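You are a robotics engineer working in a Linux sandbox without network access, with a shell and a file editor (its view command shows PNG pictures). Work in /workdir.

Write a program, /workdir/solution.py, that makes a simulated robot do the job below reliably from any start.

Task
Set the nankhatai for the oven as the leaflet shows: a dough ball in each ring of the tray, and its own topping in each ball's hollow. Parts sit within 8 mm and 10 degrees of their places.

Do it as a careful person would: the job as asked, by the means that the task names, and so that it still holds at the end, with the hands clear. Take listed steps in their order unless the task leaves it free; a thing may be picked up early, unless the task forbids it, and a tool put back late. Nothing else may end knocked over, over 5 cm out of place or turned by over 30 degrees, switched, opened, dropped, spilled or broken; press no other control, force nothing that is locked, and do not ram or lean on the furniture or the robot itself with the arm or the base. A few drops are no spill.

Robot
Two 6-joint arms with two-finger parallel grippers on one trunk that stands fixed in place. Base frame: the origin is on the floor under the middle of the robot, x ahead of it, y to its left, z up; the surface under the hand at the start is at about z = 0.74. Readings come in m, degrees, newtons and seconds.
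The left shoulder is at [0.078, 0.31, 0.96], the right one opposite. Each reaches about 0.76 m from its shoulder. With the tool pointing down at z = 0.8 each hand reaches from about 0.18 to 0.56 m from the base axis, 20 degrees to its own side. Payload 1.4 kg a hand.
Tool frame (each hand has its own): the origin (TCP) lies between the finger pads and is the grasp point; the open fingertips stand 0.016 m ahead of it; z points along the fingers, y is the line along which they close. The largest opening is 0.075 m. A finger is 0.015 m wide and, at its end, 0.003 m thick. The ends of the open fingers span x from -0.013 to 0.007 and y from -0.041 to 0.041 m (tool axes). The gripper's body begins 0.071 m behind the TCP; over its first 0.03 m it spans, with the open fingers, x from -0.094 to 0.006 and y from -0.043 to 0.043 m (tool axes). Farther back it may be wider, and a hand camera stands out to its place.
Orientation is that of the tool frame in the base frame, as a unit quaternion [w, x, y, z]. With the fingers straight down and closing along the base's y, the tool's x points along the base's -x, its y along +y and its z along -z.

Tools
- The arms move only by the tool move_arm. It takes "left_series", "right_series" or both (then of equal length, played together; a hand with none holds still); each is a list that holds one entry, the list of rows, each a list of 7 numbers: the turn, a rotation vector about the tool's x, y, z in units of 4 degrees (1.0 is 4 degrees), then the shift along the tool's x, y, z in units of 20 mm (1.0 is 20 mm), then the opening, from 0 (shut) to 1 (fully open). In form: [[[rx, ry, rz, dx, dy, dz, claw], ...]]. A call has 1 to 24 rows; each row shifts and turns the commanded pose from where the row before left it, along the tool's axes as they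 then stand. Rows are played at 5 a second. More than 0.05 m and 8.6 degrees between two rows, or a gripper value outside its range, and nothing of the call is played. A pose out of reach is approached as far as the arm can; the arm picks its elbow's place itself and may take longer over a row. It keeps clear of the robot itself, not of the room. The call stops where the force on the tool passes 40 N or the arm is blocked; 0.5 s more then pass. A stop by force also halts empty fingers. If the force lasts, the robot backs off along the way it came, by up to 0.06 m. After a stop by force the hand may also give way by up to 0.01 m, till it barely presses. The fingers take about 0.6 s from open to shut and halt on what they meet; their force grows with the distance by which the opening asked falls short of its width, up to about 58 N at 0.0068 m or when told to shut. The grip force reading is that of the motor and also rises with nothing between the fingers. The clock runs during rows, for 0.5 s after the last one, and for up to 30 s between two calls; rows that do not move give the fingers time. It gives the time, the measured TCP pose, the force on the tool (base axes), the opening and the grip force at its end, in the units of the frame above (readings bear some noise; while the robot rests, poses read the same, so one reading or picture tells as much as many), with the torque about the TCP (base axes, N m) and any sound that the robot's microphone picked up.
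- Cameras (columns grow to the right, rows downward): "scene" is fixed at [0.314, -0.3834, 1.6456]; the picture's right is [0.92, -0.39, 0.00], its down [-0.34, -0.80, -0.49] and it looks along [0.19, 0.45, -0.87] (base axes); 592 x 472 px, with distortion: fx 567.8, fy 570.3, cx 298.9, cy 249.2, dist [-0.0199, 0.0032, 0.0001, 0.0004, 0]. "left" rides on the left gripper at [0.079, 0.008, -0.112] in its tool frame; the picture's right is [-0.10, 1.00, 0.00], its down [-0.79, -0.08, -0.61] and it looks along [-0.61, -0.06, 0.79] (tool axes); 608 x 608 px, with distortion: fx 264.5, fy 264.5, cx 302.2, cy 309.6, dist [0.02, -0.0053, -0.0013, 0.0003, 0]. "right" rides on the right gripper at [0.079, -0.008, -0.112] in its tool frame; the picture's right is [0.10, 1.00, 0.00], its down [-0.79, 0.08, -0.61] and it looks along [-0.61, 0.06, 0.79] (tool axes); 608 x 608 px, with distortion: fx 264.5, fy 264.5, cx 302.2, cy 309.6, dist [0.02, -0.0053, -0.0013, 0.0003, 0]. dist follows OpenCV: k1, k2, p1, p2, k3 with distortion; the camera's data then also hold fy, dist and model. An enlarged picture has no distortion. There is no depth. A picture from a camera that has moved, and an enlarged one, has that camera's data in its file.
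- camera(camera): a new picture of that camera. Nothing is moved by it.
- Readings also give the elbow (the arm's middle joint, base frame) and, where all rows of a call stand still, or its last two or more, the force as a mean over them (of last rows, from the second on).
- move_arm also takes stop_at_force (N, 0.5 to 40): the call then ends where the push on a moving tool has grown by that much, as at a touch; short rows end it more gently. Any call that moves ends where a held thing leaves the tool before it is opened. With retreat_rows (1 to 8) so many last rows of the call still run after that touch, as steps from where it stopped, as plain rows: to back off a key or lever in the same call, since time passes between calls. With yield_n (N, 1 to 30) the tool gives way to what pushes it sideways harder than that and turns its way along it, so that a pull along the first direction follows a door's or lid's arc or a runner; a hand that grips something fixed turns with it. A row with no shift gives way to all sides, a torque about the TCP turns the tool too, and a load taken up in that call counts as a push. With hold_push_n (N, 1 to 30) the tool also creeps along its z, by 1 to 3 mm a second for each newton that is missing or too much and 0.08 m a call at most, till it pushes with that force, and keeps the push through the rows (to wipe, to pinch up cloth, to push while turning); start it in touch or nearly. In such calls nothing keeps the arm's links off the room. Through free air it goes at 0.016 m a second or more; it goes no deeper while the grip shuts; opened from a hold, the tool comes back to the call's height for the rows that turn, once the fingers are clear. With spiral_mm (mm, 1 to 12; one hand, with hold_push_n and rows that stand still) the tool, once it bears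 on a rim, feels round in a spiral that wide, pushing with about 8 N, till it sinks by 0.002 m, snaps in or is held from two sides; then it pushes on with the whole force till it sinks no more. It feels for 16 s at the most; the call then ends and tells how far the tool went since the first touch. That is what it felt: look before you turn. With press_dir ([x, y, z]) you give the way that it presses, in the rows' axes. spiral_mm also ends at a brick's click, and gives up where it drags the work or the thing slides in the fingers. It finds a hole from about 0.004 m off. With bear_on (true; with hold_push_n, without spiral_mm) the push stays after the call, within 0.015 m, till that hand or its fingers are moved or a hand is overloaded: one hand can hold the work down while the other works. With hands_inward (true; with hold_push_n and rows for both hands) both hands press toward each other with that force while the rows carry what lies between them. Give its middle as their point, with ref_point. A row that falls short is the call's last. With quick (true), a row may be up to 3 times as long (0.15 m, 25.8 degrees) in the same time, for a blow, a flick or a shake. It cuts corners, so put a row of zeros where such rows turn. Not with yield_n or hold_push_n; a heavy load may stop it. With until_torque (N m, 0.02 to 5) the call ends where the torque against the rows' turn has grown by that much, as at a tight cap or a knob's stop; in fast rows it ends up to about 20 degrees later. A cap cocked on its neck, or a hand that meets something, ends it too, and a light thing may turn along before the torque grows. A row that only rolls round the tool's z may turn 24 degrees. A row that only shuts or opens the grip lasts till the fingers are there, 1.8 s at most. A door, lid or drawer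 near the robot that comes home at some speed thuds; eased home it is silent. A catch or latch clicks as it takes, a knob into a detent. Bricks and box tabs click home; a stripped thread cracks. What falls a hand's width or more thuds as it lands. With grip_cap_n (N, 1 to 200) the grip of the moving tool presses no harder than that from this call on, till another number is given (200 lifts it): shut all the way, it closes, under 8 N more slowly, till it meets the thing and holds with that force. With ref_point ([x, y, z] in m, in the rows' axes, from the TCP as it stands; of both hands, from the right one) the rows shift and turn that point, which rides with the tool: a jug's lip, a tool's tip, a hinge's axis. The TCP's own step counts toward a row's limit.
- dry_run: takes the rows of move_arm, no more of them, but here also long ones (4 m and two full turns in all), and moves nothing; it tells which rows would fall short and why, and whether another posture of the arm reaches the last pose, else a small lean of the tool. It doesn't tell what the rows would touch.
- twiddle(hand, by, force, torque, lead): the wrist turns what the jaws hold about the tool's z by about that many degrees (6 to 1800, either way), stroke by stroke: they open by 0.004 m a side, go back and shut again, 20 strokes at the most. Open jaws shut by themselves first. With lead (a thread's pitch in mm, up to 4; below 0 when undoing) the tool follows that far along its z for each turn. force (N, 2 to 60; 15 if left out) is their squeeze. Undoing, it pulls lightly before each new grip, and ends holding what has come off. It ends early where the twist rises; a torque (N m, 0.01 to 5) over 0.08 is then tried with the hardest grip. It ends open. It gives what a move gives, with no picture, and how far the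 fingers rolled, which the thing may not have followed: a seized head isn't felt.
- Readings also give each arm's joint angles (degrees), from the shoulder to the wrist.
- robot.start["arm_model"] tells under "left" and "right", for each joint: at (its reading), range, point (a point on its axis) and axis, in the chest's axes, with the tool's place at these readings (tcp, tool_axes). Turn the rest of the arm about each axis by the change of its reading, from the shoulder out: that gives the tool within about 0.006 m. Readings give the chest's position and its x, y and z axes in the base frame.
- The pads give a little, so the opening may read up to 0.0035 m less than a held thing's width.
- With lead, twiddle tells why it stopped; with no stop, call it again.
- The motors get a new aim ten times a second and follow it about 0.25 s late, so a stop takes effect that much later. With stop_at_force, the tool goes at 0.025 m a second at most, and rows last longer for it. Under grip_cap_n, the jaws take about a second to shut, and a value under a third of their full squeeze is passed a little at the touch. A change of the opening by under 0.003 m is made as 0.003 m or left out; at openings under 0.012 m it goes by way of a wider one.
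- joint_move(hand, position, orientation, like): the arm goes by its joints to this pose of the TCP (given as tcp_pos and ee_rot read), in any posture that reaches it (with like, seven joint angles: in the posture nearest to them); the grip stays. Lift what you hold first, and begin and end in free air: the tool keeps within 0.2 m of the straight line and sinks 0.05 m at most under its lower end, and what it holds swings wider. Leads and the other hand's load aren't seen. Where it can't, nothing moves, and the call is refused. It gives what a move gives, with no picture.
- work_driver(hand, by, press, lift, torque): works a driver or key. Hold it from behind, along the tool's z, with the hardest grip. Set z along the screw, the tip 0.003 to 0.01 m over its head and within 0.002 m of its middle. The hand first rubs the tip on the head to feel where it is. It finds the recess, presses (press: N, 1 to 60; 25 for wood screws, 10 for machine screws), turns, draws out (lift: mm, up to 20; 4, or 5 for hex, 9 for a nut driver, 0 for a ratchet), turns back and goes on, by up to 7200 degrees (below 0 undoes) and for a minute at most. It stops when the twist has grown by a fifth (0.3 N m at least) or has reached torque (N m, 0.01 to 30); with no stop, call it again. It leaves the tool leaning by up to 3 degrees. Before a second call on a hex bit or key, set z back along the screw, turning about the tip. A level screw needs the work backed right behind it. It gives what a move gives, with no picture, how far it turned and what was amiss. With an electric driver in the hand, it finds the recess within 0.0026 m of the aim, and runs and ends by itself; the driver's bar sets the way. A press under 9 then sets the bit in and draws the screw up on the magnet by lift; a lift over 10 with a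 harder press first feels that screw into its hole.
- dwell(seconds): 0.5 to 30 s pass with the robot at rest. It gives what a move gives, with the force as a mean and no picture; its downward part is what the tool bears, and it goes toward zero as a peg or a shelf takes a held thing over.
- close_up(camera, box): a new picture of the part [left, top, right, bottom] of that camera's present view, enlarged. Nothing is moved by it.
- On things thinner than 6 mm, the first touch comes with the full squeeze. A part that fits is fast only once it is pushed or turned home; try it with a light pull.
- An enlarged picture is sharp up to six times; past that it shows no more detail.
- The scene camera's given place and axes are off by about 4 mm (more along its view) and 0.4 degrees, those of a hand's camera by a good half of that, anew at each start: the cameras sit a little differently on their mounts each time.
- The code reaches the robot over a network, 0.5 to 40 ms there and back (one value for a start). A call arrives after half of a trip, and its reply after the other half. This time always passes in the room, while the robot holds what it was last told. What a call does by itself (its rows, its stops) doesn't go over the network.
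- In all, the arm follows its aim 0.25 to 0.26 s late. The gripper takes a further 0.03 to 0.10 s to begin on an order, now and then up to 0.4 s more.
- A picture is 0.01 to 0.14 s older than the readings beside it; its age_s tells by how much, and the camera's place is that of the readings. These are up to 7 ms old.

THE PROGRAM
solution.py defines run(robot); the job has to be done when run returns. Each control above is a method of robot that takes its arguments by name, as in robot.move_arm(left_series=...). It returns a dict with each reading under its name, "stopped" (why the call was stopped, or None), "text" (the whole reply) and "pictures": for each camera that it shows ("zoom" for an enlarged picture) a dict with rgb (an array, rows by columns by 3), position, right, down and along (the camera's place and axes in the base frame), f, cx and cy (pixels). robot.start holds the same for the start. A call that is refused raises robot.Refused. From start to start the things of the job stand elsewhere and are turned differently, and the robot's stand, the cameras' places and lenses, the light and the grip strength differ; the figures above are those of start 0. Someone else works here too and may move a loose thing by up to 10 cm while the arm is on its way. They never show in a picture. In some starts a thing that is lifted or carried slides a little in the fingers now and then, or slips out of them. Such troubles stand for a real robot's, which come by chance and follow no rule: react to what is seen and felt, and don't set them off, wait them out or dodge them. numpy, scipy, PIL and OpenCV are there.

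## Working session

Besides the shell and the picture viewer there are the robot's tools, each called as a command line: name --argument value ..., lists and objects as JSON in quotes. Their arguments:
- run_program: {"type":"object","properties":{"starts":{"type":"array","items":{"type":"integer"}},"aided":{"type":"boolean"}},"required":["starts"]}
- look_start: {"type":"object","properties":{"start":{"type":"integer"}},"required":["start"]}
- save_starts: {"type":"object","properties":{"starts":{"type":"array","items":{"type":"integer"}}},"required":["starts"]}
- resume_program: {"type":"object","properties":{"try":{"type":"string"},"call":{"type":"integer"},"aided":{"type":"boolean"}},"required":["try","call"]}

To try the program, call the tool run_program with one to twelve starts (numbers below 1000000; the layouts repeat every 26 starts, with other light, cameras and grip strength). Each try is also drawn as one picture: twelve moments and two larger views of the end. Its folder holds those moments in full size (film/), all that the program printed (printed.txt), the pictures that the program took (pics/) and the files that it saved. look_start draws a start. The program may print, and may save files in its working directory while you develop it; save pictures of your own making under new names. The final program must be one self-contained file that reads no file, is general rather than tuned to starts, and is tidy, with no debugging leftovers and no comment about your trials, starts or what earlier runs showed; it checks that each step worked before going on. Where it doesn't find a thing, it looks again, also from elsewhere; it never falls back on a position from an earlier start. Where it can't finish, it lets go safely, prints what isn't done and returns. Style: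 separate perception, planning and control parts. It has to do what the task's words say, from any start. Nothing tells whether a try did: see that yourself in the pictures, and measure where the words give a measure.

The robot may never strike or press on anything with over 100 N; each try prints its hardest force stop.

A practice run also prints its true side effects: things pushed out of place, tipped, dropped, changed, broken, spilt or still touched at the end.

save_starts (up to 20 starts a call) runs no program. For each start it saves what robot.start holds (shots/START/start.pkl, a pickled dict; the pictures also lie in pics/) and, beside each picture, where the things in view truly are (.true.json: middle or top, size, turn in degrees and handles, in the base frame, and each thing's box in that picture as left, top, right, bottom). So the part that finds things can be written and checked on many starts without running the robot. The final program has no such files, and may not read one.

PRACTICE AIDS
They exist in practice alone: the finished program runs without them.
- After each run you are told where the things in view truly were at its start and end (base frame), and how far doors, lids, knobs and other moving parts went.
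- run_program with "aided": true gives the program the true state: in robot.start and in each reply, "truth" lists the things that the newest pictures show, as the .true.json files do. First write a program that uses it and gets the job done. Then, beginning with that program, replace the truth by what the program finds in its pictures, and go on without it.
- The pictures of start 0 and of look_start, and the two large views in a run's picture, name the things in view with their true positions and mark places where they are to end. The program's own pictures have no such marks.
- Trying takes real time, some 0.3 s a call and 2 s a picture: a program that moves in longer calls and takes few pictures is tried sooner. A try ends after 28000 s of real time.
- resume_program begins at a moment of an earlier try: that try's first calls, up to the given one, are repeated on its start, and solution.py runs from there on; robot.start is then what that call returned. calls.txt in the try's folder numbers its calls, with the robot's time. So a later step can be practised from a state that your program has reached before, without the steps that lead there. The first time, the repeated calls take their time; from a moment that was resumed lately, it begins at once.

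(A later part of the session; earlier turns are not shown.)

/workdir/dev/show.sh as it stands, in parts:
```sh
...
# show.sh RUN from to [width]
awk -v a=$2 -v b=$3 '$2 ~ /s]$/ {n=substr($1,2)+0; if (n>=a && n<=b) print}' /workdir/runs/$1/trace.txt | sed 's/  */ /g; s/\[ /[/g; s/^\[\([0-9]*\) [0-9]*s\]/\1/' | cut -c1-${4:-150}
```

```bash
cd /workdir && for s in 52 53 55 57 60 61 65 66 69 71 73 75; do echo "== $s"; grep -nE 'PLAN NONE|FAILED|STOPPED|SOUND|LOST|TWIST|CLEAR|TRAY|ANCHOR|anchor' runs/030_start$s/trace.txt | sed 's/  */ /g' | cut -c1-150 | head -30; done; cat dev/trace.py | head -120
```

```text
== 52
13:[90 208s] anchor [ 0.1 -0.0 -0.1 -0.1 -0.2 0.0] [ 0.2 -1.2 0.3] droop [ 0.1 0.1 0.2 0.1 -0.0 0.0]
23:[116 252s] TRANSFER FAILED
31:[133 283s] anchor [-0.0 -0.0 -0.2 0.2 0.0 -0.0] [ 0.2 -0.0 0.9] droop [ 0.1 -0.0 0.2 -0.0 0.1 0.0]
44:[163 339s] anchor [ 0.0 0.0 0.0 0.0 0.0 0.0] [ 0.0 0.0 0.0] droop [ 0.1 0.1 -0.1 0.0 0.1 0.1]
57:[191 392s] anchor [ 0.0 0.0 0.0 0.0 0.0 0.0] [-0.2 -0.1 -0.1] droop [ 0.0 0.1 0.3 -0.2 0.1 0.0]
67:[219 443s] TRANSFER FAILED
75:[235 473s] anchor [ 0.2 -0.0 -0.1 0.0 0.2 0.0] [-0.3 -1.0 0.6] droop [-0.1 -0.1 0.0 0.0 -0.1 0.0]
85:[260 521s] TRANSFER FAILED
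93:[274 551s] anchor [ 0.0 0.0 0.0 0.0 0.0 0.0] [ 0.0 0.0 0.0] droop [ 0.0 0.0 0.1 0.1 0.1 0.1]
106:[303 604s] anchor [ 0.0 0.0 0.0 0.0 0.0 0.0] [ 0.0 0.0 0.0] droop [ 0.0 0.0 0.2 -0.0 0.0 0.0]
119:[329 644s] anchor [ 0.0 -0.0 -0.0 -0.0 -0.0 -0.0] [ 0.1 -0.1 0.1] droop [ 0.1 0.1 0.0 0.3 -0.0 0.1]
129:[354 684s] TRANSFER FAILED
171:[443 844s] anchor [ 0.0 0.0 -0.0 -0.0 0.0 -0.0] [-0.0 0.0 -0.1] droop [-0.3 0.4 -0.1 0.3 -0.1 -0.1]
174:[445 844s] hold LOST [ 0.0 0.0 0.0] [ 0.0 0.0 0.0] w22.0/0.1N t32 | err [ 60.1 0.1 14.1] true t72 dyaw 40
176:[447 846s] hold LOST [ 0.0 0.0 0.0] [ 0.0 0.0 0.0] w22.0/0.2N t31 | err [ 63.5 0.3 26.9] true t72 dyaw 40
178:[450 851s] TRANSFER FAILED
188:[471 884s] TRAY MOVED [-0.3 -4.9] -0.014210887916307886
293:[748 1414s] anchor [ 0.0 0.0 0.0 0.0 0.0 0.0] [ 0.0 0.0 0.0] droop [-0.1 -0.1 0.2 -0.0 -0.1 -0.1]
326:[833 1575s] TRAY MOVED [-0.0 -5.5] -0.03342685232978431
357:[905 1717s] TRANSFER FAILED
== 53
13:[90 187s] anchor [-0.0 0.2 -0.5 0.4 0.0 -0.0] [ 0.4 -0.0 0.4] droop [-0.0 -0.2 0.4 -0.2 0.0 -0.1]
26:[120 240s] anchor [ 0.0 0.1 -0.2 0.0 -0.0 0.0] [ 0.5 -0.3 0.1] droop [-0.0 0.0 0.1 -0.0 0.1 -0.0]
38:[154 298s] TRANSFER FAILED
46:[170 327s] anchor [-0.0 0.0 -0.1 0.1 -0.1 -0.0] [ 0.1 -0.2 0.5] droop [ 0.0 -0.1 0.1 -0.3 -0.2 -0.2]
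59:[199 376s] anchor [ 0.2 0.0 -0.5 0.3 0.0 0.0] [ 0.6 -1.8 2.2] droop [-0.0 -0.0 0.3 -0.1 -0.1 0.2]
83:[260 496s] anchor [ 0.1 -0.0 -0.0 0.0 0.1 0.0] [-0.3 -0.5 0.1] droop [-0.1 0.0 -0.1 0.1 -0.1 -0.1]
107:[318 602s] anchor [ 0.0 0.0 0.0 0.0 -0.0 0.1] [-0.2 -0.1 0.0] droop [ 0.0 -0.0 0.2 -0.3 0.0 0.0]
120:[349 655s] anchor [ 0.0 -0.0 -0.0 0.1 -0.0 0.0] [-0.3 0.2 0.2] droop [-0.0 0.2 -0.1 0.0 0.1 0.0]
154:[439 822s] hold LOST [ 0.0 0.0 0.0] [ 0.0 0.0 0.0] w21.6/0.1N t100 | err [-78.3 115.7 75.6] true t0 dyaw -121
156:[441 824s] hold LOST [ 0.0 0.0 0.0] [ 0.0 0.0 0.0] w21.6/0.1N t100 | err [-79.6 116.1 80.8] true t0 dyaw -121
158:[444 829s] TRANSFER FAILED
170:[460 858s] TRANSFER FAILED
210:[571 1064s] TRAY MOVED [ -0.3 -85.2] 0.045986264561111156
214:[579 1082s] TWIST 9 ('right', 'y28 p43 r0', 'y37 p43 r0', 'risk 0.32')
222:[601 1125s] TRAY MOVED [ 0.3 -84.9] 0.0886459368923085
234:[629 1186s] hold LOST [ 0.0 0.0 0.0] [ 0.0 0.0 0.0] w21.3/0.1N t6 | err [-29.1 166.7 73.2] true t0 dyaw 22
236:[631 1187s] hold LOST [ 0.0 0.0 0.0] [ 0.0 0.0 0.0] w21.3/0.0N t6 | err [-29.5 167.2 79.8] true t0 dyaw 22
238:[634 1192s] TRANSFER FAILED
248:[651 1220s] hold LOST [ 0.0 0.0 0.0] [ 0.0 0.0 0.0] BAD,BAD w20.3/0.0N t35 | err [-56.9 5.0 13.4] true t0 dyaw -47
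249:[653 1222s] hold LOST [ 0.0 0.0 0.0] [ 0.0 0.0 0.0] BAD,BAD w20.3/0.0N t35 | err [-56.6 5.0 21.8] true t0 dyaw -47
251:[656 1226s] TRANSFER FAILED
255:[687 1298s] PLAN NONE almond
264:[700 1319s] hold LOST [ 0.0 0.0 0.0] [ 0.0 0.0 0.0] w19.7/0.0N t1 | err [-64.0 6.7 12.6] true t0 dyaw 3
266:[702 1321s] hold LOST [ 0.0 0.0 0.0] [ 0.0 0.0 0.0] w19.7/0.0N t1 | err [-64.2 6.8 20.9] true t0 dyaw 3
268:[705 1325s] TRANSFER FAILED
270:[710 1331s] PLAN NONE almond
== 55
13:[89 189s] anchor [ 0.0 0.0 0.0 0.0 0.0 0.0] [ 0.0 0.0 0.0] droop [ 0.1 0.2 0.2 -0.1 -0.1 -0.3]
27:[118 235s] anchor [-0.0 0.0 -0.0 -0.0 0.0 0.0] [ 0.1 -0.0 0.0] droop [-0.1 -0.0 0.3 -0.1 -0.1 -0.1]
40:[149 289s] anchor [-0.0 0.1 -0.1 0.1 -0.0 0.0] [-0.2 0.1 -0.4] droop [ 0.0 0.1 -0.3 0.5 0.0 -0.0]
53:[176 333s] anchor [ 0.0 0.1 -0.4 0.3 -0.0 0.0] [ 0.3 -0.6 0.9] droop [-0.0 0.3 -0.1 0.1 -0.1 0.0]
66:[206 388s] anchor [-0.0 -0.0 0.0 0.0 0.0 -0.0] [ 0.0 0.0 0.0] droop [ 0.0 0.3 -0.3 0.2 -0.0 -0.1]
79:[235 440s] anchor [ 0.0 -0.0 -0.0 0.0 -0.0 0.0] [ 0.0 -0.0 0.1] droop [ 0.0 0.0 0.2 -0.1 -0.1 0.1]
92:[261 482s] anchor [ 0.0 0.2 -0.5 0.3 -0.0 0.0] [ 1.0 -0.4 0.6] droop [ 0.1 0.1 0.2 -0.1 0.0 0.0]
105:[289 534s] anchor [-0.0 -0.1 0.2 -0.1 0.0 -0.0] [-0.3 0.2 0.0] droop [ 0.0 -0.0 0.1 -0.1 -0.0 0.0]
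118:[315 579s] anchor [ 0.1 -0.0 0.0 0.0 0.0 0.0] [-0.3 -0.5 0.2] droop [ 0.0 0.1 0.0 0.0 0.1 -0.1]
201:[548 1008s] TRANSFER FAILED
257:[691 1276s] TWIST 90 ('left', 'y-76 p25 r-0', 'y-16 p25 r-0', 'risk 0.17')
267:[714 1328s] TWIST 30 ('left', 'y-36 p24 r-0', 'y-6 p24 r-0', 'risk 0.16')
275:[727 1358s] anchor [ 0.0 0.0 0.0 0.0 0.0 0.0] [ 0.0 0.0 0.0] droop [-0.0 0.2 -0.3 0.2 -0.0 -0.2]
325:[846 1575s] TRANSFER FAILED
330:[856 1596s] TRANSFER FAILED
338:[896 1692s] TRANSFER FAILED
== 57
13:[88 196s] anchor [ 0.0 0.0 0.0 0.0 0.0 0.0] [ 0.0 0.0 0.0] droop [-0.1 0.2 -0.4 0.3 -0.2 -0.1]
24:[115 245s] TRANSFER FAILED
32:[128 271s] anchor [ 0.0 -0.1 0.0 -0.0 -0.0 0.0] [-0.1 -0.2 0.3] droop [-0.1 0.2 -0.1 0.2 -0.0 -0.0]
46:[157 326s] anchor [ 0.0 0.5 -1.2 0.5 -0.0 0.0] [ 1.2 -0.5 1.1] droop [ 0.1 0.2 0.0 0.1 0.1 -0.0]
59:[187 381s] anchor [ 0.2 0.1 -0.1 0.1 -0.0 -0.0] [-0.1 -1.2 -0.2] droop [-0.0 -0.1 0.4 -0.1 0.1 0.1]
83:[241 473s] anchor [-0.0 -0.0 -0.0 0.0 -0.0 0.0] [ 0.0 -0.0 0.1] droop [-0.0 0.1 0.1 0.1 0.1 -0.1]
96:[269 526s] anchor [ 0.0 0.1 -0.2 0.0 0.0 0.0] [ 0.5 -0.1 -0.0] droop [ 0.0 0.0 0.3 -0.1 0.1 -0.1]
109:[295 570s] anchor [-0.0 -0.0 -0.0 -0.0 0.0 -0.0] [ 0.1 -0.0 0.1] droop [-0.0 0.1 0.1 0.1 0.1 0.0]
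122:[323 619s] anchor [ 0.1 0.0 -0.0 -0.0 0.0 0.0] [-0.1 -0.4 -0.1] droop [-0.0 -0.0 0.3 -0.1 0.1 -0.1]
218:[560 1042s] TRANSFER FAILED
223:[571 1068s] TRANSFER FAILED
230:[613 1161s] TRANSFER FAILED
244:[640 1212s] TRANSFER FAILED
259:[679 1292s] TRANSFER FAILED
266:[718 1381s] TRANSFER FAILED
297:[792 1509s] TRANSFER FAILED
== 60
13:[92 208s] anchor [-0.0 0.0 -0.1 0.0 -0.0 -0.1] [ 0.2 -0.1 0.0] droop [ 0.1 0.1 -0.2 0.2 -0.0 0.1]
39:[150 308s] anchor [ 0.1 0.1 -1.0 0.5 -0.0 0.1] [ 1.1 -0.6 3.2] droop [-0.0 -0.1 0.7 -0.3 -0.0 -0.0]
63:[208 417s] anchor [ 0.0 0.0 0.0 0.0 0.0 0.0] [ 0.0 0.0 0.0] droop [ 0.0 -0.1 0.2 -0.1 -0.0 -0.0]
87:[272 532s] anchor [-0.1 0.0 -0.0 0.2 0.0 -0.1] [-0.4 0.2 -0.1] droop [ 0.1 0.0 0.1 -0.1 0.0 0.1]
98:[298 580s] TRANSFER FAILED
103:[309 604s] TRANSFER FAILED
113:[353 704s] anchor [ 0.0 -0.2 0.6 -0.5 -0.0 0.1] [-0.4 -0.4 -1.0] droop [-0.0 -0.1 -0.2 0.3 0.0 -0.1]
126:[381 754s] anchor [ 0.1 0.0 0.0 -0.0 -0.1 0.2] [-0.3 -1.0 -0.0] droop [-0.1 -0.2 0.3 0.1 0.1 -0.1]
284:[774 1491s] TWIST 86 ('left', 'y2 p-1 r-0', 'y62 p-1 r-0', 'risk 0.06')
292:[789 1525s] anchor [ 0.0 0.0 0.0 0.0 0.0 0.0] [ 0.0 0.0 0.0] droop [-0.0 -0.0 0.1 -0.0 0.1 -0.1]
296:[798 1539s] TWIST 51 ('left', 'y-7 p3 r-0', 'y43 p3 r-0', 'risk 0.06')
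304:[810 1566s] anchor [-0.0 0.0 -0.2 0.1 0.0 -0.0] [ 0.5 0.2 0.5] droop [-0.0 0.0 0.1 0.0 0.0 -0.1]
== 61
13:[91 198s] anchor [ 0.1 0.0 -0.3 0.4 -0.0 0.1] [-0.4 -0.9 1.1] droop [-0.0 0.1 0.3 -0.1 -0.1 -0.0]
26:[117 243s] anchor [ 0.1 -0.0 0.0 0.1 0.0 0.0] [-0.7 -0.4 0.1] droop [-0.0 -0.0 0.2 -0.1 -0.0 0.0]
38:[140 281s] anchor [ 0.0 0.2 -0.1 0.1 -0.0 0.0] [-0.2 -0.1 -1.1] droop [-0.0 -0.2 0.5 -0.3 -0.1 -0.0]
46:[159 312s] TRANSFER FAILED
54:[176 346s] anchor [ 0.1 0.0 -0.1 0.3 -0.0 0.1] [-1.2 -0.1 -0.0] droop [-0.1 0.1 0.2 -0.0 -0.1 0.1]
67:[206 404s] anchor [ 0.1 -0.1 0.2 -0.2 -0.0 -0.0] [-0.1 -0.6 -0.1] droop [-0.0 0.4 -0.4 0.4 0.0 0.1]
80:[232 448s] anchor [ 0.0 0.3 -1.3 0.6 -0.0 -0.0] [ 1.8 -0.9 3.0] droop [-0.0 0.1 0.5 0.0 -0.1 0.0]
104:[289 548s] anchor [-0.0 0.1 -0.2 0.0 0.0 -0.1] [ 0.6 -0.1 -0.3] droop [-0.0 0.1 0.3 0.0 -0.1 -0.1]
117:[316 593s] anchor [-0.1 0.0 -0.0 0.0 -0.0 -0.1] [-0.0 -0.0 -0.1] droop [ 0.0 0.0 0.2 -0.1 -0.1 -0.0]
131:[344 644s] anchor [-0.0 -0.0 -0.0 -0.0 -0.0 0.0] [ 0.1 -0.2 0.2] droop [-0.0 0.2 0.0 0.1 -0.0 0.1]
219:[569 1024s] TRANSFER FAILED
278:[728 1316s] anchor [-0.0 -0.5 2.2 -1.2 -0.0 0.0] [-2.8 0.1 -5.0] droop [-0.0 0.5 -1.1 0.7 -0.0 -0.0]
307:[811 1463s] TWIST -84 ('left', 'y-57 p1 r-0', 'y-117 p1 r-0', 'risk 0.07')
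== 65
13:[88 189s] anchor [-0.0 0.0 -0.0 -0.0 -0.0 -0.0] [ 0.2 0.0 -0.0] droop [ 0.1 0.2 0.1 0.0 0.0 0.1]
59:[199 384s] anchor [ 0.0 0.0 -0.1 0.2 0.0 0.0] [-0.4 0.2 0.2] droop [-0.0 0.0 0.3 -0.1 -0.1 0.0]
72:[228 434s] anchor [ 0.0 0.0 0.0 0.0 0.0 0.0] [ 0.0 0.0 0.0] droop [-0.0 -0.0 0.3 -0.3 0.0 -0.0]
85:[255 483s] anchor [ 0.2 0.0 0.0 0.1 0.0 0.2] [-0.6 -1.0 -0.1] droop [-0.1 0.1 0.1 0.0 -0.2 -0.1]
98:[284 540s] anchor [-0.1 0.0 -0.0 0.0 -0.0 -0.1] [-0.0 0.0 -0.2] droop [ 0.0 -0.1 0.4 -0.1 -0.2 0.1]
111:[316 600s] anchor [-0.0 0.1 -0.6 0.4 0.0 -0.0] [ 0.5 -0.3 1.7] droop [-0.0 -0.3 0.5 -0.2 0.0 0.1]
208:[584 1068s] TRANSFER FAILED
213:[595 1093s] TRANSFER FAILED
230:[655 1214s] PLAN NONE pistachio
271:[746 1388s] anchor [ 0.0 -0.0 0.0 0.0 0.0 0.0] [-0.1 -0.0 -0.0] droop [-0.0 -0.0 0.4 -0.1 -0.1 0.2]
277:[758 1406s] TWIST -88 ('left', 'y-63 p1 r0', 'y-123 p1 r0', 'risk 0.06')
285:[769 1433s] anchor [-0.1 -0.1 0.3 -0.2 -0.0 -0.1] [-0.6 0.5 -0.3] droop [ 0.1 0.1 0.1 -0.0 -0.1 0.0]
337:[890 1646s] TWIST -28 ('left', 'y45 p3 r-0', 'y17 p3 r-0', 'risk 0.06')
339:[893 1654s] TRANSFER FAILED
343:[903 1670s] TWIST -28 ('left', 'y21 p2 r-0', 'y-7 p2 r-0', 'risk 0.06')
345:[906 1678s] TRANSFER FAILED
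349:[917 1696s] TWIST -28 ('left', 'y-36 p5 r-0', 'y-64 p5 r-0', 'risk 0.06')
400:[1087 2007s] anchor [-0.0 0.3 0.2 -0.2 0.0 -0.1] [-1.4 0.8 -2.6] droop [ 0.0 0.2 -0.2 0.1 -0.0 -0.1]
== 66
13:[90 199s] anchor [ 0.0 -0.0 -0.6 0.2 0.1 0.2] [ 2.9 -0.1 3.1] droop [ 0.1 0.2 0.1 -0.0 -0.1 -0.0]
26:[123 257s] anchor [ 0.0 0.1 -0.1 0.1 -0.0 0.0] [-0.1 -0.1 -0.4] droop [ 0.0 -0.1 0.2 -0.1 -0.1 0.0]
36:[145 297s] TRANSFER FAILED
49:[188 392s] anchor [-0.0 0.1 -0.3 0.1 -0.0 0.0] [ 0.6 -0.4 0.6] droop [-0.0 -0.2 0.6 -0.3 -0.1 0.1]
62:[221 448s] anchor [ 0.0 -0.0 -0.0 0.0 -0.0 -0.0] [-0.0 -0.4 0.1] droop [-0.1 0.3 -0.3 0.4 -0.0 0.0]
75:[247 490s] anchor [ 0.0 0.7 -1.5 0.8 0.1 -0.2] [ 1.7 -0.4 1.0] droop [ 0.0 -0.2 0.7 -0.2 0.0 0.2]
88:[277 546s] anchor [-0.0 0.0 -0.5 0.3 -0.0 0.0] [ 0.7 -0.6 2.1] droop [ 0.1 0.0 0.4 -0.2 0.0 -0.0]
101:[305 599s] anchor [ 0.1 -0.0 0.0 0.0 0.0 0.0] [-0.2 -0.4 -0.0] droop [ 0.0 0.1 0.2 0.0 -0.1 0.1]
114:[331 640s] anchor [-0.0 0.3 -0.7 0.4 0.0 -0.0] [ 0.7 -0.4 0.7] droop [ 0.1 -0.1 0.6 -0.4 -0.0 -0.1]
124:[355 682s] TRANSFER FAILED
132:[369 711s] anchor [ 0.1 -0.3 0.1 -0.1 0.0 -0.0] [-0.2 -0.5 1.9] droop [-0.0 0.1 0.4 -0.1 0.1 -0.1]
142:[397 767s] TRANSFER FAILED
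147:[410 795s] TRANSFER FAILED
195:[550 1072s] TWIST -26 ('left', 'y8 p34 r0', 'y-17 p34 r0', 'risk 0.24')
232:[644 1258s] anchor [ 0.1 -0.3 0.4 0.0 0.1 0.1] [-1.7 -0.1 0.6] droop [-0.3 0.2 0.8 -0.4 -0.2 -0.1]
240:[662 1288s] TRANSFER FAILED
245:[672 1310s] TRANSFER FAILED
254:[714 1406s] anchor [-0.0 -0.0 0.0 -0.2 -0.0 0.0] [ 0.6 0.1 -0.0] droop [-0.1 -0.0 -0.1 -0.0 0.1 -0.1]
275:[762 1496s] TRANSFER FAILED
280:[777 1535s] TRANSFER FAILED
286:[815 1621s] TRANSFER FAILED
349:[972 1931s] anchor [ 0.1 0.1 -0.8 0.3 0.0 0.0] [ 2.0 0.1 2.0] droop [ 0.1 -0.5 1.2 -0.7 -0.2 -0.0]
== 69
15:[95 212s] anchor [-0.1 -0.0 -0.0 -0.0 0.0 -0.2] [ 0.0 0.2 0.1] droop [ 0.2 0.2 -0.0 -0.1 -0.0 0.1]
29:[128 276s] anchor [-0.0 0.0 -0.1 0.0 -0.0 0.0] [ 0.1 -0.1 0.0] droop [-0.0 0.1 -0.1 -0.1 -0.2 0.1]
44:[184 387s] anchor [-0.0 0.0 -0.0 -0.0 0.0 0.0] [ 0.0 -0.0 -0.1] droop [ 0.1 -0.0 0.3 -0.1 0.1 0.1]
57:[211 435s] anchor [ 0.0 -0.2 -0.0 0.2 0.0 0.1] [-0.4 -0.1 1.1] droop [ 0.0 0.2 0.1 0.0 -0.1 -0.0]
70:[240 483s] anchor [ 0.0 0.0 0.0 0.0 0.0 0.0] [ 0.0 0.0 0.0] droop [ 0.0 0.2 -0.0 0.0 -0.0 0.0]
83:[272 546s] anchor [-0.1 -0.0 -0.0 -0.0 -0.0 -0.1] [ 0.1 -0.1 0.2] droop [ 0.0 0.0 0.3 -0.2 -0.1 -0.1]
179:[528 1020s] TRANSFER FAILED
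183:[537 1038s] TRANSFER FAILED
== 71
13:[93 212s] anchor [ 0.0 -0.0 0.0 0.1 0.0 0.0] [-0.4 0.2 0.1] droop [ 0.0 -0.0 0.3 -0.1 -0.1 0.0]
27:[126 265s] anchor [ 0.0 -0.0 -0.0 -0.0 0.0 0.0] [-0.0 -0.2 0.0] droop [-0.0 -0.0 0.3 -0.0 0.2 -0.1]
39:[157 316s] TRANSFER FAILED
47:[173 348s] anchor [ 0.1 0.0 -0.1 0.1 0.0 0.0] [-0.5 -0.6 0.2] droop [-0.1 0.1 0.2 -0.1 -0.2 -0.0]
80:[257 488s] anchor [ 0.0 0.2 -0.1 0.0 0.3 -0.4] [-0.2 0.7 -1.0] droop [ 0.0 -0.0 0.6 -0.6 -0.1 0.2]
84:[264 498s] TRANSFER FAILED
92:[278 528s] anchor [-0.0 -0.0 0.0 -0.0 0.0 -0.1] [-0.0 0.1 0.1] droop [ 0.0 0.2 -0.5 0.4 0.0 0.0]
116:[335 629s] anchor [ 0.1 0.2 -0.2 -0.0 0.0 0.1] [ 0.2 -1.4 -0.5] droop [-0.1 0.0 0.0 0.1 -0.0 -0.1]
129:[364 680s] anchor [ 0.0 -0.0 -0.2 0.1 0.0 0.0] [ 0.5 -0.7 1.1] droop [-0.1 0.2 -0.0 -0.0 0.1 -0.1]
139:[389 723s] TRANSFER FAILED
165:[454 844s] TRANSFER FAILED
170:[464 866s] TRANSFER FAILED
181:[511 978s] anchor [-0.0 -0.1 0.1 -0.1 -0.0 -0.0] [ 0.2 0.0 0.4] droop [-0.0 -0.3 0.5 -0.1 0.0 -0.0]
183:[513 978s] hold LOST [ 0.0 0.0 0.0] [ 0.0 0.0 0.0] w22.0/0.1N t119 | err [-10.6 445.1 58.5] true t0 dyaw -166
185:[515 980s] hold LOST [ 0.0 0.0 0.0] [ 0.0 0.0 0.0] w22.0/0.0N t119 | err [-10.0 445.1 63.9] true t0 dyaw -166
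187:[519 988s] TRANSFER FAILED
208:[563 1073s] TRANSFER FAILED
213:[579 1107s] TRANSFER FAILED
264:[728 1375s] TRANSFER FAILED
280:[771 1459s] TRANSFER FAILED
301:[820 1551s] anchor [-0.1 0.1 -0.2 0.3 -0.1 -0.1] [-0.5 0.1 0.2] droop [-0.0 0.1 0.3 -0.2 0.0 0.0]
302:[822 1551s] hold LOST [ 0.0 0.0 0.0] [ 0.0 0.0 0.0] BAD,BAD w22.0/0.1N t2 | err [-0.9 -1.7 11.2] true t0 dyaw 14
303:[824 1552s] hold LOST [ 0.0 0.0 0.0] [ 0.0 0.0 0.0] BAD,BAD w22.0/0.0N t2 | err [-1.0 -2.0 18.5] true t0 dyaw 14
305:[827 1559s] TRANSFER FAILED
322:[867 1635s] TWIST 14 ('left', 'y5 p35 r-0', 'y19 p35 r-0', 'risk 0.23')
330:[878 1660s] anchor [-0.0 -0.0 0.0 -0.1 -0.0 -0.0] [ 0.1 0.3 -0.1] droop [ 0.0 0.1 -0.1 0.2 -0.0 0.1]
374:[1005 1881s] TRANSFER FAILED
439:[1151 2140s] hold LOST [ 0.0 0.0 0.0] [ 0.0 0.0 0.0] w18.6/0.2N t62 | err [ 24.0 -248.1 107.5] true t0 dyaw -75
441:[1153 2142s] hold LOST [ 0.0 0.0 0.0] [ 0.0 0.0 0.0] w18.6/0.1N t62 | err [ 25.0 -247.8 114.8] true t0 dyaw -75
443:[1156 2147s] TRANSFER FAILED
== 73
13:[89 194s] anchor [ 0.0 0.0 -0.3 0.3 -0.0 0.1] [-0.2 -0.2 1.3] droop [-0.0 -0.1 0.3 -0.1 0.0 -0.0]
26:[123 255s] anchor [-0.0 -0.0 0.0 0.0 0.0 -0.0] [ 0.0 0.1 0.1] droop [ 0.0 0.5 -0.7 0.4 -0.1 0.0]
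51:[181 355s] anchor [-0.0 0.0 -0.0 0.1 0.0 0.0] [-0.2 0.1 -0.1] droop [ 0.0 0.1 0.0 0.2 0.0 0.0]
64:[211 408s] anchor [-0.0 0.3 -0.7 0.4 0.0 -0.0] [ 0.6 -0.1 0.2] droop [ 0.0 -0.0 0.2 -0.1 0.0 0.1]
77:[240 457s] anchor [ 0.0 -0.0 0.0 0.0 -0.0 -0.0] [-0.1 -0.0 -0.0] droop [-0.0 0.1 -0.0 0.1 0.0 -0.1]
90:[269 512s] anchor [ 0.0 0.0 -0.0 0.0 -0.0 0.1] [-0.1 -0.2 -0.0] droop [-0.0 0.1 0.0 0.1 0.0 0.1]
103:[297 563s] anchor [ 0.1 -0.2 0.1 -0.1 -0.0 0.0] [ 0.6 -0.5 1.4] droop [-0.0 0.2 -0.2 0.1 -0.1 0.1]
113:[321 605s] TRANSFER FAILED
121:[338 636s] anchor [ 0.1 -0.2 0.4 -0.0 0.0 -0.0] [-1.1 -0.3 0.4] droop [ 0.0 0.1 -0.2 0.2 -0.0 0.0]
139:[381 710s] TWIST -86 ('right', 'y22 p13 r-0', 'y-38 p13 r-0', 'risk 0.12')
149:[400 747s] TWIST 67 ('right', 'y65 p11 r0', 'y125 p11 r0', 'risk 0.12')
158:[415 780s] anchor [-0.1 0.2 -0.9 0.5 0.0 0.0] [ 1.4 1.3 2.5] droop [ 0.1 -0.3 0.9 -0.5 -0.1 0.2]
162:[424 794s] TWIST 16 ('right', 'y134 p-4 r0', 'y150 p-4 r0', 'risk 0.10')
170:[434 818s] anchor [ 0.0 -0.0 -0.0 0.1 0.0 0.0] [-0.2 0.1 0.1] droop [-0.1 0.1 0.2 -0.1 0.0 -0.1]
174:[449 843s] PLAN NONE almond
209:[537 1008s] TRANSFER FAILED
213:[549 1038s] TRANSFER FAILED
232:[610 1169s] TRANSFER FAILED
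236:[622 1199s] TRANSFER FAILED
265:[716 1380s] TRANSFER FAILED
271:[726 1403s] TRANSFER FAILED
276:[736 1425s] TRANSFER FAILED
282:[771 1505s] TRANSFER FAILED
382:[1078 2073s] TRANSFER FAILED
387:[1090 2103s] TRANSFER FAILED
392:[1102 2133s] TRANSFER FAILED
420:[1157 2236s] anchor [ 0.0 0.1 -0.3 0.2 0.0 -0.0] [ 0.3 0.4 0.6] droop [ 0.1 0.0 0.3 -0.0 0.1 0.4]
== 75
13:[91 199s] anchor [-0.0 0.1 -1.1 0.4 0.0 -0.1] [ 4.2 0.9 4.6] droop [ 0.1 -0.0 0.7 -0.3 0.1 0.2]
26:[120 252s] anchor [-0.0 0.0 -0.1 0.1 0.0 -0.0] [-0.0 0.0 0.2] droop [ 0.1 0.2 0.0 0.1 -0.1 0.2]
41:[150 306s] anchor [-0.0 0.0 -0.1 0.0 -0.0 -0.1] [ 0.2 0.0 0.3] droop [ 0.1 0.1 -0.2 0.1 -0.0 0.1]
56:[184 360s] anchor [-0.1 -0.0 -0.0 -0.0 -0.1 -0.1] [ 0.1 -0.0 0.1] droop [ 0.0 0.1 0.2 -0.1 -0.0 -0.0]
69:[212 407s] anchor [-0.0 -0.0 -0.0 0.0 -0.0 -0.0] [ 0.1 -0.0 0.2] droop [ 0.0 -0.0 0.1 0.0 0.1 -0.1]
107:[324 624s] anchor [ 0.0 0.0 0.0 0.0 -0.0 0.0] [-0.1 -0.0 -0.1] droop [-0.0 -0.3 0.6 -0.3 -0.1 0.0]
140:[401 751s] TRANSFER FAILED
145:[411 773s] TRANSFER FAILED
152:[447 854s] TRANSFER FAILED
158:[458 876s] TRANSFER FAILED
183:[520 983s] PLAN NONE almond
194:[541 1024s] anchor [ 0.0 -0.0 0.0 0.0 -0.0 -0.0] [-0.1 -0.0 -0.0] droop [-0.0 -0.8 1.7 -0.8 -0.4 0.2]
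197:[543 1024s] hold LOST [ 0.0 0.0 0.0] [ 0.0 0.0 0.0] w20.2/0.0N t36 | err [ -68.8 -138.2 104.7] true t0 dyaw -95
199:[545 1026s] hold LOST [ 0.0 0.0 0.0] [ 0.0 0.0 0.0] w20.2/0.0N t36 | err [ -67.7 -137.8 115.1] true t0 dyaw -96
201:[548 1032s] TRANSFER FAILED
218:[584 1100s] TRANSFER FAILED
231:[616 1154s] TWIST -9 ('left', 'y13 p31 r-0', 'y4 p31 r-0', 'risk 0.20')
239:[635 1192s] anchor [ 0.0 0.0 0.0 0.0 0.0 0.0] [ 0.0 0.0 0.0] droop [-0.0 -0.1 0.2 -0.1 0.0 -0.0]
276:[719 1339s] TRAY MOVED [68.4 -1.9] 0.043058182411302125
319:[829 1551s] TRANSFER FAILED
363:[936 1743s] TRANSFER FAILED


# ---- development tracing (never part of the final file)
import pickle, time, traceback
np.set_printoptions(precision=1, suppress=True, linewidth=220, floatmode='fixed', sign=' ')
LOG = dict(outl=[], views=[], cal={}, snaps=[])
CAP = [4200]
class Tap:
    def __init__(s, robot): s.r = robot; s.start = robot.start; s.Refused = robot.Refused; s.last = robot.start; s.n = 0; s.truth = []; s.pic = None; s.clock = 0; s.k = 0; s.t0 = time.time()
    def __getattr__(s, n):
        def f(**k):
            if time.time() - s.t0 > CAP[0]: raise TimeoutError('dev cap')
            s.last = getattr(s.r, n)(**k); s.n += 1; s.clock = s.last.get('clock', s.clock)
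            if n in ('move_arm', 'joint_move'): s.mv = s.last
            if n in ('camera', 'close_up'): s.truth = s.last.get('truth') or []; s.pic = list(s.last['pictures'].values())[0]; s.k += 1
            if s.last.get('stopped'): P('slip stop' if 'left the tool' in s.last['stopped'] else 'STOPPED ' + s.last['stopped'][:120])
            for line in s.last.get('text', '').split('\n'):
                if 'sound' in line.lower() or 'thud' in line.lower(): P('SOUND', line)
            return s.last
        return f
TAP = None
OUT = open('trace.txt', 'w')
def P(*a): print(f'[{TAP.n} {TAP.clock:.0f}s]', *a, flush=True, file=OUT)
def desc(T): return 'y%.0f p%.0f r%.0f' % (wrap(bearing(T[:3, 1]) - np.pi / 2) / DEG, np.arctan2(-T[2, 0], -T[2, 2]) / DEG, np.arcsin(T[2, 1]) / DEG)
def pdesc(T): return '%s t%.0f yaw%.0f' % (T[:3, 3] * 1000, tilt(T) / DEG, bearing(T[:3, 0]) / DEG)
OFF = [np.eye(4)]
def vs_truth(kind, pose):
    m = [t for t in TAP.truth if kind in t['name']]
    if not m: return ''
    pose = OFF[0] @ pose
    t = min(m, key=lambda t: length(pose[:3, 3] - t['centre']))
    return '| err %s true t%d dyaw %.0f' % ((pose[:3, 3] - t['centre']) * 1000, t['tilt'], 0 if SHAPES[kind].is_round else wrap(bearing(pose[:3, 0]) - t['yaw'] * DEG) / DEG)
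def hook(owner, name):
    old = getattr(owner, name) if isinstance(owner, type) else owner[name]
    def deco(f):
        def new(*a, **k): return f(old, *a, **k)
        if isinstance(owner, type): setattr(owner, name, staticmethod(new) if isinstance(owner.__dict__[name], staticmethod) else new)
        else: owner[name] = new
    return deco
G = globals()
def meta(p): return {k: v for k, v in p.items() if k != 'rgb'}
def dump(): pickle.dump(LOG, open('log.pkl', 'wb'))
@hook(Scout, 'locate_tray')
def _(old, s):
    T = old(s); tt = [t for t in TAP.truth if 'tray' in t['name']]
    if tt: OFF[0] = tray_pose(*tt[0]['centre'][:2], tt[0]['yaw'] * DEG) @ inverse(T)
    P('tray', pdesc(T)); LOG['off'] = OFF[0]; return T
@hook(ArmModel, 'learn')
def _(old, m, joints, play, camera, cov):
    tip = inverse(m.mount)[:3, 3]; m.errs = getattr(m, 'errs', []) + [length(apply(m.camera_pose(joints, play), tip) - apply(camera, tip)) * 1000]
    old(m, joints, play, camera, cov)
@hook(Scout, 'calibrate')
def _(old, s, arm, tray):
    old(s, arm, tray); P('calibrated', arm.side, np.array(arm.model.errs), 'cast', arm.cast * 100)
    LOG['cal'][arm.side] = dict(err=arm.model._errors, cast=arm.cast, sight=arm.model.sightings)
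@hook(Scout, 'survey')
def _(old, s, tray, wide=False):
    old(s, tray, wide); w = s.world
    P('survey', wide, [np.round(b[1] * 1000).tolist() for b in w.boards], ' '.join('%s(%.0f,%.0f)%.2f' % (p.kind[:4], *p.centre[:2] * 1000, p.score) for p in w.parts))
    LOG['table'] = (w.tray, w.boards, np.packbits(w.clutter))
@hook(Arm, 'view')
def _(old, a):
    v = old(a); LOG['views'].append(dict(n=TAP.n, k=TAP.k, side=a.side, pose=v.picture.pose, opening=a.opening, load=a.load, meta=meta(TAP.pic))); return v
@hook(World, 'observe')
def _(old, w, *views):
    before = list(w.parts); old(w, *views)
    d = lambda p: '%s(%.0f,%.0f,%.0f)%.2f' % (p.kind[:4], *p.centre * 1000, p.score)
    gone, new = [d(p) for p in before if p not in w.parts], [d(p) for p in w.parts if p not in before]
    if before and (gone or new): P('  observe: gone', gone, 'new', new)
@hook(Arm, 'outline')
def _(old, arm, kind, centre):
    o = old(arm, kind, centre)
    LOG['outl'].append(dict(n=TAP.n, k=TAP.k, side=arm.side, kind=kind, guess=centre.copy(), pose=arm.camera_pose, tool=arm.pose, opening=arm.opening, held=len(arm.load) > 0, meta=meta(TAP.pic), truth=TAP.truth, ok=o is not None))
    if o is None: P('   no outline', kind, centre * 1000)
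    return o
FITS = []
@hook(G, 'fit_part')
def _(old, shape, outlines, guess):
    f = old(shape, outlines, guess); FITS.append('%s%.0f' % ('' if f.matches else 'BAD', min(f.lead, 99)))
    LOG['outl'][-1].setdefault('fits', []).append(dict(guess=guess, pose=f.pose, matches=f.matches, count=len(outlines))); return f
@hook(G, 'refit_part')
def _(old, shape, outline, guess, doubt):
    T = old(shape, outline, guess, doubt); FITS.append('BAD' if T is None else 'ok')
    LOG['outl'][-1].setdefault('fits', []).append(dict(guess=guess, doubt=doubt, pose=guess if T is None else T, matches=T is not None, count=1)); return T
def fits():
    s = ','.join(FITS); FITS.clear(); return s
@hook(Scout, 'inspect')
def _(old, s, part):
    old(s, part)
    if part in s.world.parts:
        pl = s.world.places(part.kind); near = min(pl.values(), key=lambda T: length(T[:3, 3] - part.centre), default=None)
        extra = '' if near is None or length(near[:3, 3] - part.centre) > 0.02 else 'PLACE off %s turn %.1f ring %s' % ((part.centre - near[:3, 3]) * 1000, lies_differently(part.shape, part.pose, near) / DEG, s.world.ring_of(part))
        P('inspect', part.kind, pdesc(part.pose), fits(), vs_truth(part.kind, part.pose), extra)
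    else: P('inspect', part.kind, part.centre * 1000, 'MIRAGE' if part in s.world.mirages else 'GONE', fits(), vs_truth(part.kind, part.pose))
@hook(Scout, 'remeasure')
def _(old, s, arm, part):
    T = old(s, arm, part); P('  remeasure', part.kind, 'CHANGED' if T is None else (T[:3, 3] - part.centre) * 1000, fits(), vs_truth(part.kind, part.pose if T is None else T)); return T
@hook(G, 'plan_move')
def _(old, models, world, part, places, rng):
    LOG['snaps'].append(dict(n=TAP.n, part=world.parts.index(part), parts=[dict(vars(p)) for p in world.parts])); dump()
    t0 = time.process_time(); mv = old(models, world, part, places, rng)
    if mv is None: P('PLAN NONE', part.kind)
    else: P('PLAN', part.kind, mv.side, 'w%.1f gap%.1f' % (mv.grasp.widths * 1000, (mv.grasp.openings - mv.grasp.widths) * 500), desc(part.pose @ mv.grasp.holds), 'r%.2f' % mv.grasp.risks, '-> ring', mv.ring, pdesc(mv.setting), desc(mv.release), 'drop %.1f' % (1000 * (mv.release - mv.setting @ mv.grasp.holds)[2, 3]), 'risk %.2f' % mv.risk, '%.1fs' % (time.process_time() - t0))
    return mv
@hook(G, 'plan_freeing')
def _(old, models, world, part, rng):
    mv = old(models, world, part, rng)
    P('FREEING', mv and (mv.side, 'w%.1f' % (mv.grasp.widths * 1000), desc(part.pose @ mv.grasp.holds), 'r%.2f' % mv.grasp.risks, pdesc(mv.setting), 'risk %.2f' % mv.risk)); return mv
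@hook(Arm, '_send')
def _(old, a, aims):
    j0 = a.joints; stop = old(a, aims)
    if stop == SHORT: P('STOPPED fell short', [l[-110:] for l in TAP.mv['text'].split('\n') if SHORT in l], a.side, 'from', j0 / DEG, 'at', a.joints / DEG, 'aims', aims[-1] / DEG)
    elif stop and SLIP not in stop: P('   where', a.side, apply(a.pose, FINGERTIP) * 1000, desc(a.pose), 'from', j0 / DEG, 'at', a.joints / DEG, 'to', aims[-1] / DEG, 'F', TAP.mv[a.side + '_wrist_force'])
    return stop
@hook(Arm, '_anchor')
def _(old, a):
    j0, p0 = a.joints, a.pose; old(a); P('  anchor', 'FAILED' if a.adrift else '', (a.joints - j0) / DEG, (a.pose - p0)[:3, 3] * 1000, 'droop', a.droop / DEG)
@hook(Arm, 'settle')
def _(old, a, goal, *b):
    n = TAP.n; ok = old(a, goal, *b)
```

```bash
cd /workdir && python dev/t_pinch.py 030 2>&1 | tail -40; ls runs/030_start71
```

```text
almond w8.9 3 squeeze 0.9
    -0.1/2.9N -0.2/4.0N -0.4/5.2N | long: []
almond w13.8 31 squeeze 1.4
    -0.5/2.5N -0.5/2.8N -0.8/3.1N -0.4/3.1N -0.5/3.1N -0.4/3.1N -0.5/3.1N -0.6/3.2N -0.6/3.3N -0.6/3.5N -0.5/3.6N -0.6/3.6N -0.5/3.7N -0.8/3.9N -0.5/3.9N -0.6/4.1N -0.6/4.1N -0.9/4.3N -0.6/4.3N -0.7/4.5N -0.9/4.6N*1.2s -0.8/4.9N -1.0/5.0N -0.6/5.0N -0.6/5.2N -0.6/5.3N -0.6/5.5N -0.5/5.5N -0.8/5.8N -0.9/6.0N -0.8/6.1N | long: [('start66', 499, -0.9, 1.2, 4.6), ('start53', 375, -0.8, 1.0, 6.1)]
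almond w23.4 49 squeeze 1.6
    -3.4/0.0N -2.6/0.1N -1.0/0.5N -0.7/3.0N -0.7/3.5N -0.7/3.6N -0.8/3.7N -0.6/3.7N -0.7/3.8N -0.7/3.9N -0.7/4.0N -0.7/4.0N -0.8/4.1N -0.6/4.1N -0.7/4.2N -0.7/4.2N -0.7/4.3N -0.7/4.3N -0.7/4.4N -0.7/4.5N -0.6/5.0N -0.7/5.4N -0.9/5.7N -0.9/5.9N -0.8/6.4N | long: [('start75', 652, -0.8, 0.9, 6.4), ('start75', 692, -0.8, 1.0, 6.3), ('start75', 742, -0.8, 1.4, 4.6)]
ball w41.4 110 squeeze 3.3
    long: [('start73', 85, -3.2, 1.5, 0.9), ('start73', 118, -3.2, 1.6, 0.7), ('start73', 177, -3.2, 1.6, 1.6), ('start73', 207, -3.2, 1.6, 0.6), ('start73', 236, -3.2, 2.0, 0.9), ('start73', 265, -3.2, 1.2, 1.0), ('start73', 293, -3.2, 1.8, 1.2), ('start73', 333, -3.2, 1.6, 1.2), ('start71', 168, -3.1, 1.7, 0.9), ('start71', 274, -3.1, 1.6, 1.0), ('start71', 360, -3.1, 1.6, 1.2), ('start66', 86, -3.0, 1.6, 1.3)]
cherry w17.9 53 squeeze 0.9
    0.0/0.0N -0.4/0.1N -0.5/0.2N -0.8/0.6N -0.6/0.7N -0.8/0.8N -0.3/0.9N -0.4/1.1N -0.7/1.3N -1.0/1.3N -0.9/1.4N -1.0/1.4N -0.5/1.6N -0.6/1.7N -0.7/1.8N -0.6/1.8N -0.5/1.9N -0.6/2.0N -0.4/2.1N -0.4/2.2N*1.3s -0.6/2.2N -0.7/2.3N -0.4/2.3N -0.6/2.4N -0.7/2.4N -0.9/2.6N -0.8/2.7N | long: [('start73', 1153, -1.0, 1.5, 1.9), ('start66', 640, -0.7, 1.5, 2.7), ('start55', 558, -0.4, 1.3, 2.2), ('start57', 756, -0.6, 1.3, 1.4)]
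pistachio w10.0 1 squeeze 0.8
    -1.0/0.3N*1.6s | long: [('start55', 951, -1.0, 1.6, 0.3)]
pistachio w11.4 65 squeeze 1.2
    -0.7/0.0N -0.5/1.3N -0.8/1.5N -0.8/1.6N -0.6/1.7N -0.6/1.7N -0.6/1.8N -0.8/1.8N -0.9/1.9N -0.7/2.0N -0.7/2.1N -0.7/2.2N -0.6/2.2N -0.9/2.4N -0.9/2.6N -0.8/2.7N -1.0/2.8N -1.0/3.0N*1.6s -0.8/3.3N -1.1/3.6N -1.0/3.8N -1.2/4.9N | long: [('start66', 968, -1.1, 1.2, 3.4), ('start60', 757, -1.0, 1.3, 3.6), ('start52', 744, -1.0, 1.6, 3.0)]
pistachio w20.2 23 squeeze 1.5
    -2.5/0.0N -2.7/0.1N -1.2/0.5N -0.9/1.1N -1.6/1.7N -0.7/1.8N -0.8/1.9N -1.0/1.9N -0.8/2.0N -0.9/2.0N -0.8/2.1N -0.8/2.2N -0.9/2.2N -0.7/2.3N -0.8/2.3N -1.4/2.5N -1.7/2.7N -1.0/2.8N -0.8/3.0N -1.1/3.1N -1.0/3.1N -1.1/3.3N -1.0/3.6N | long: []
calls.txt
film
film.png
log.pkl
pics
printed.txt
solution.py
trace.txt
```

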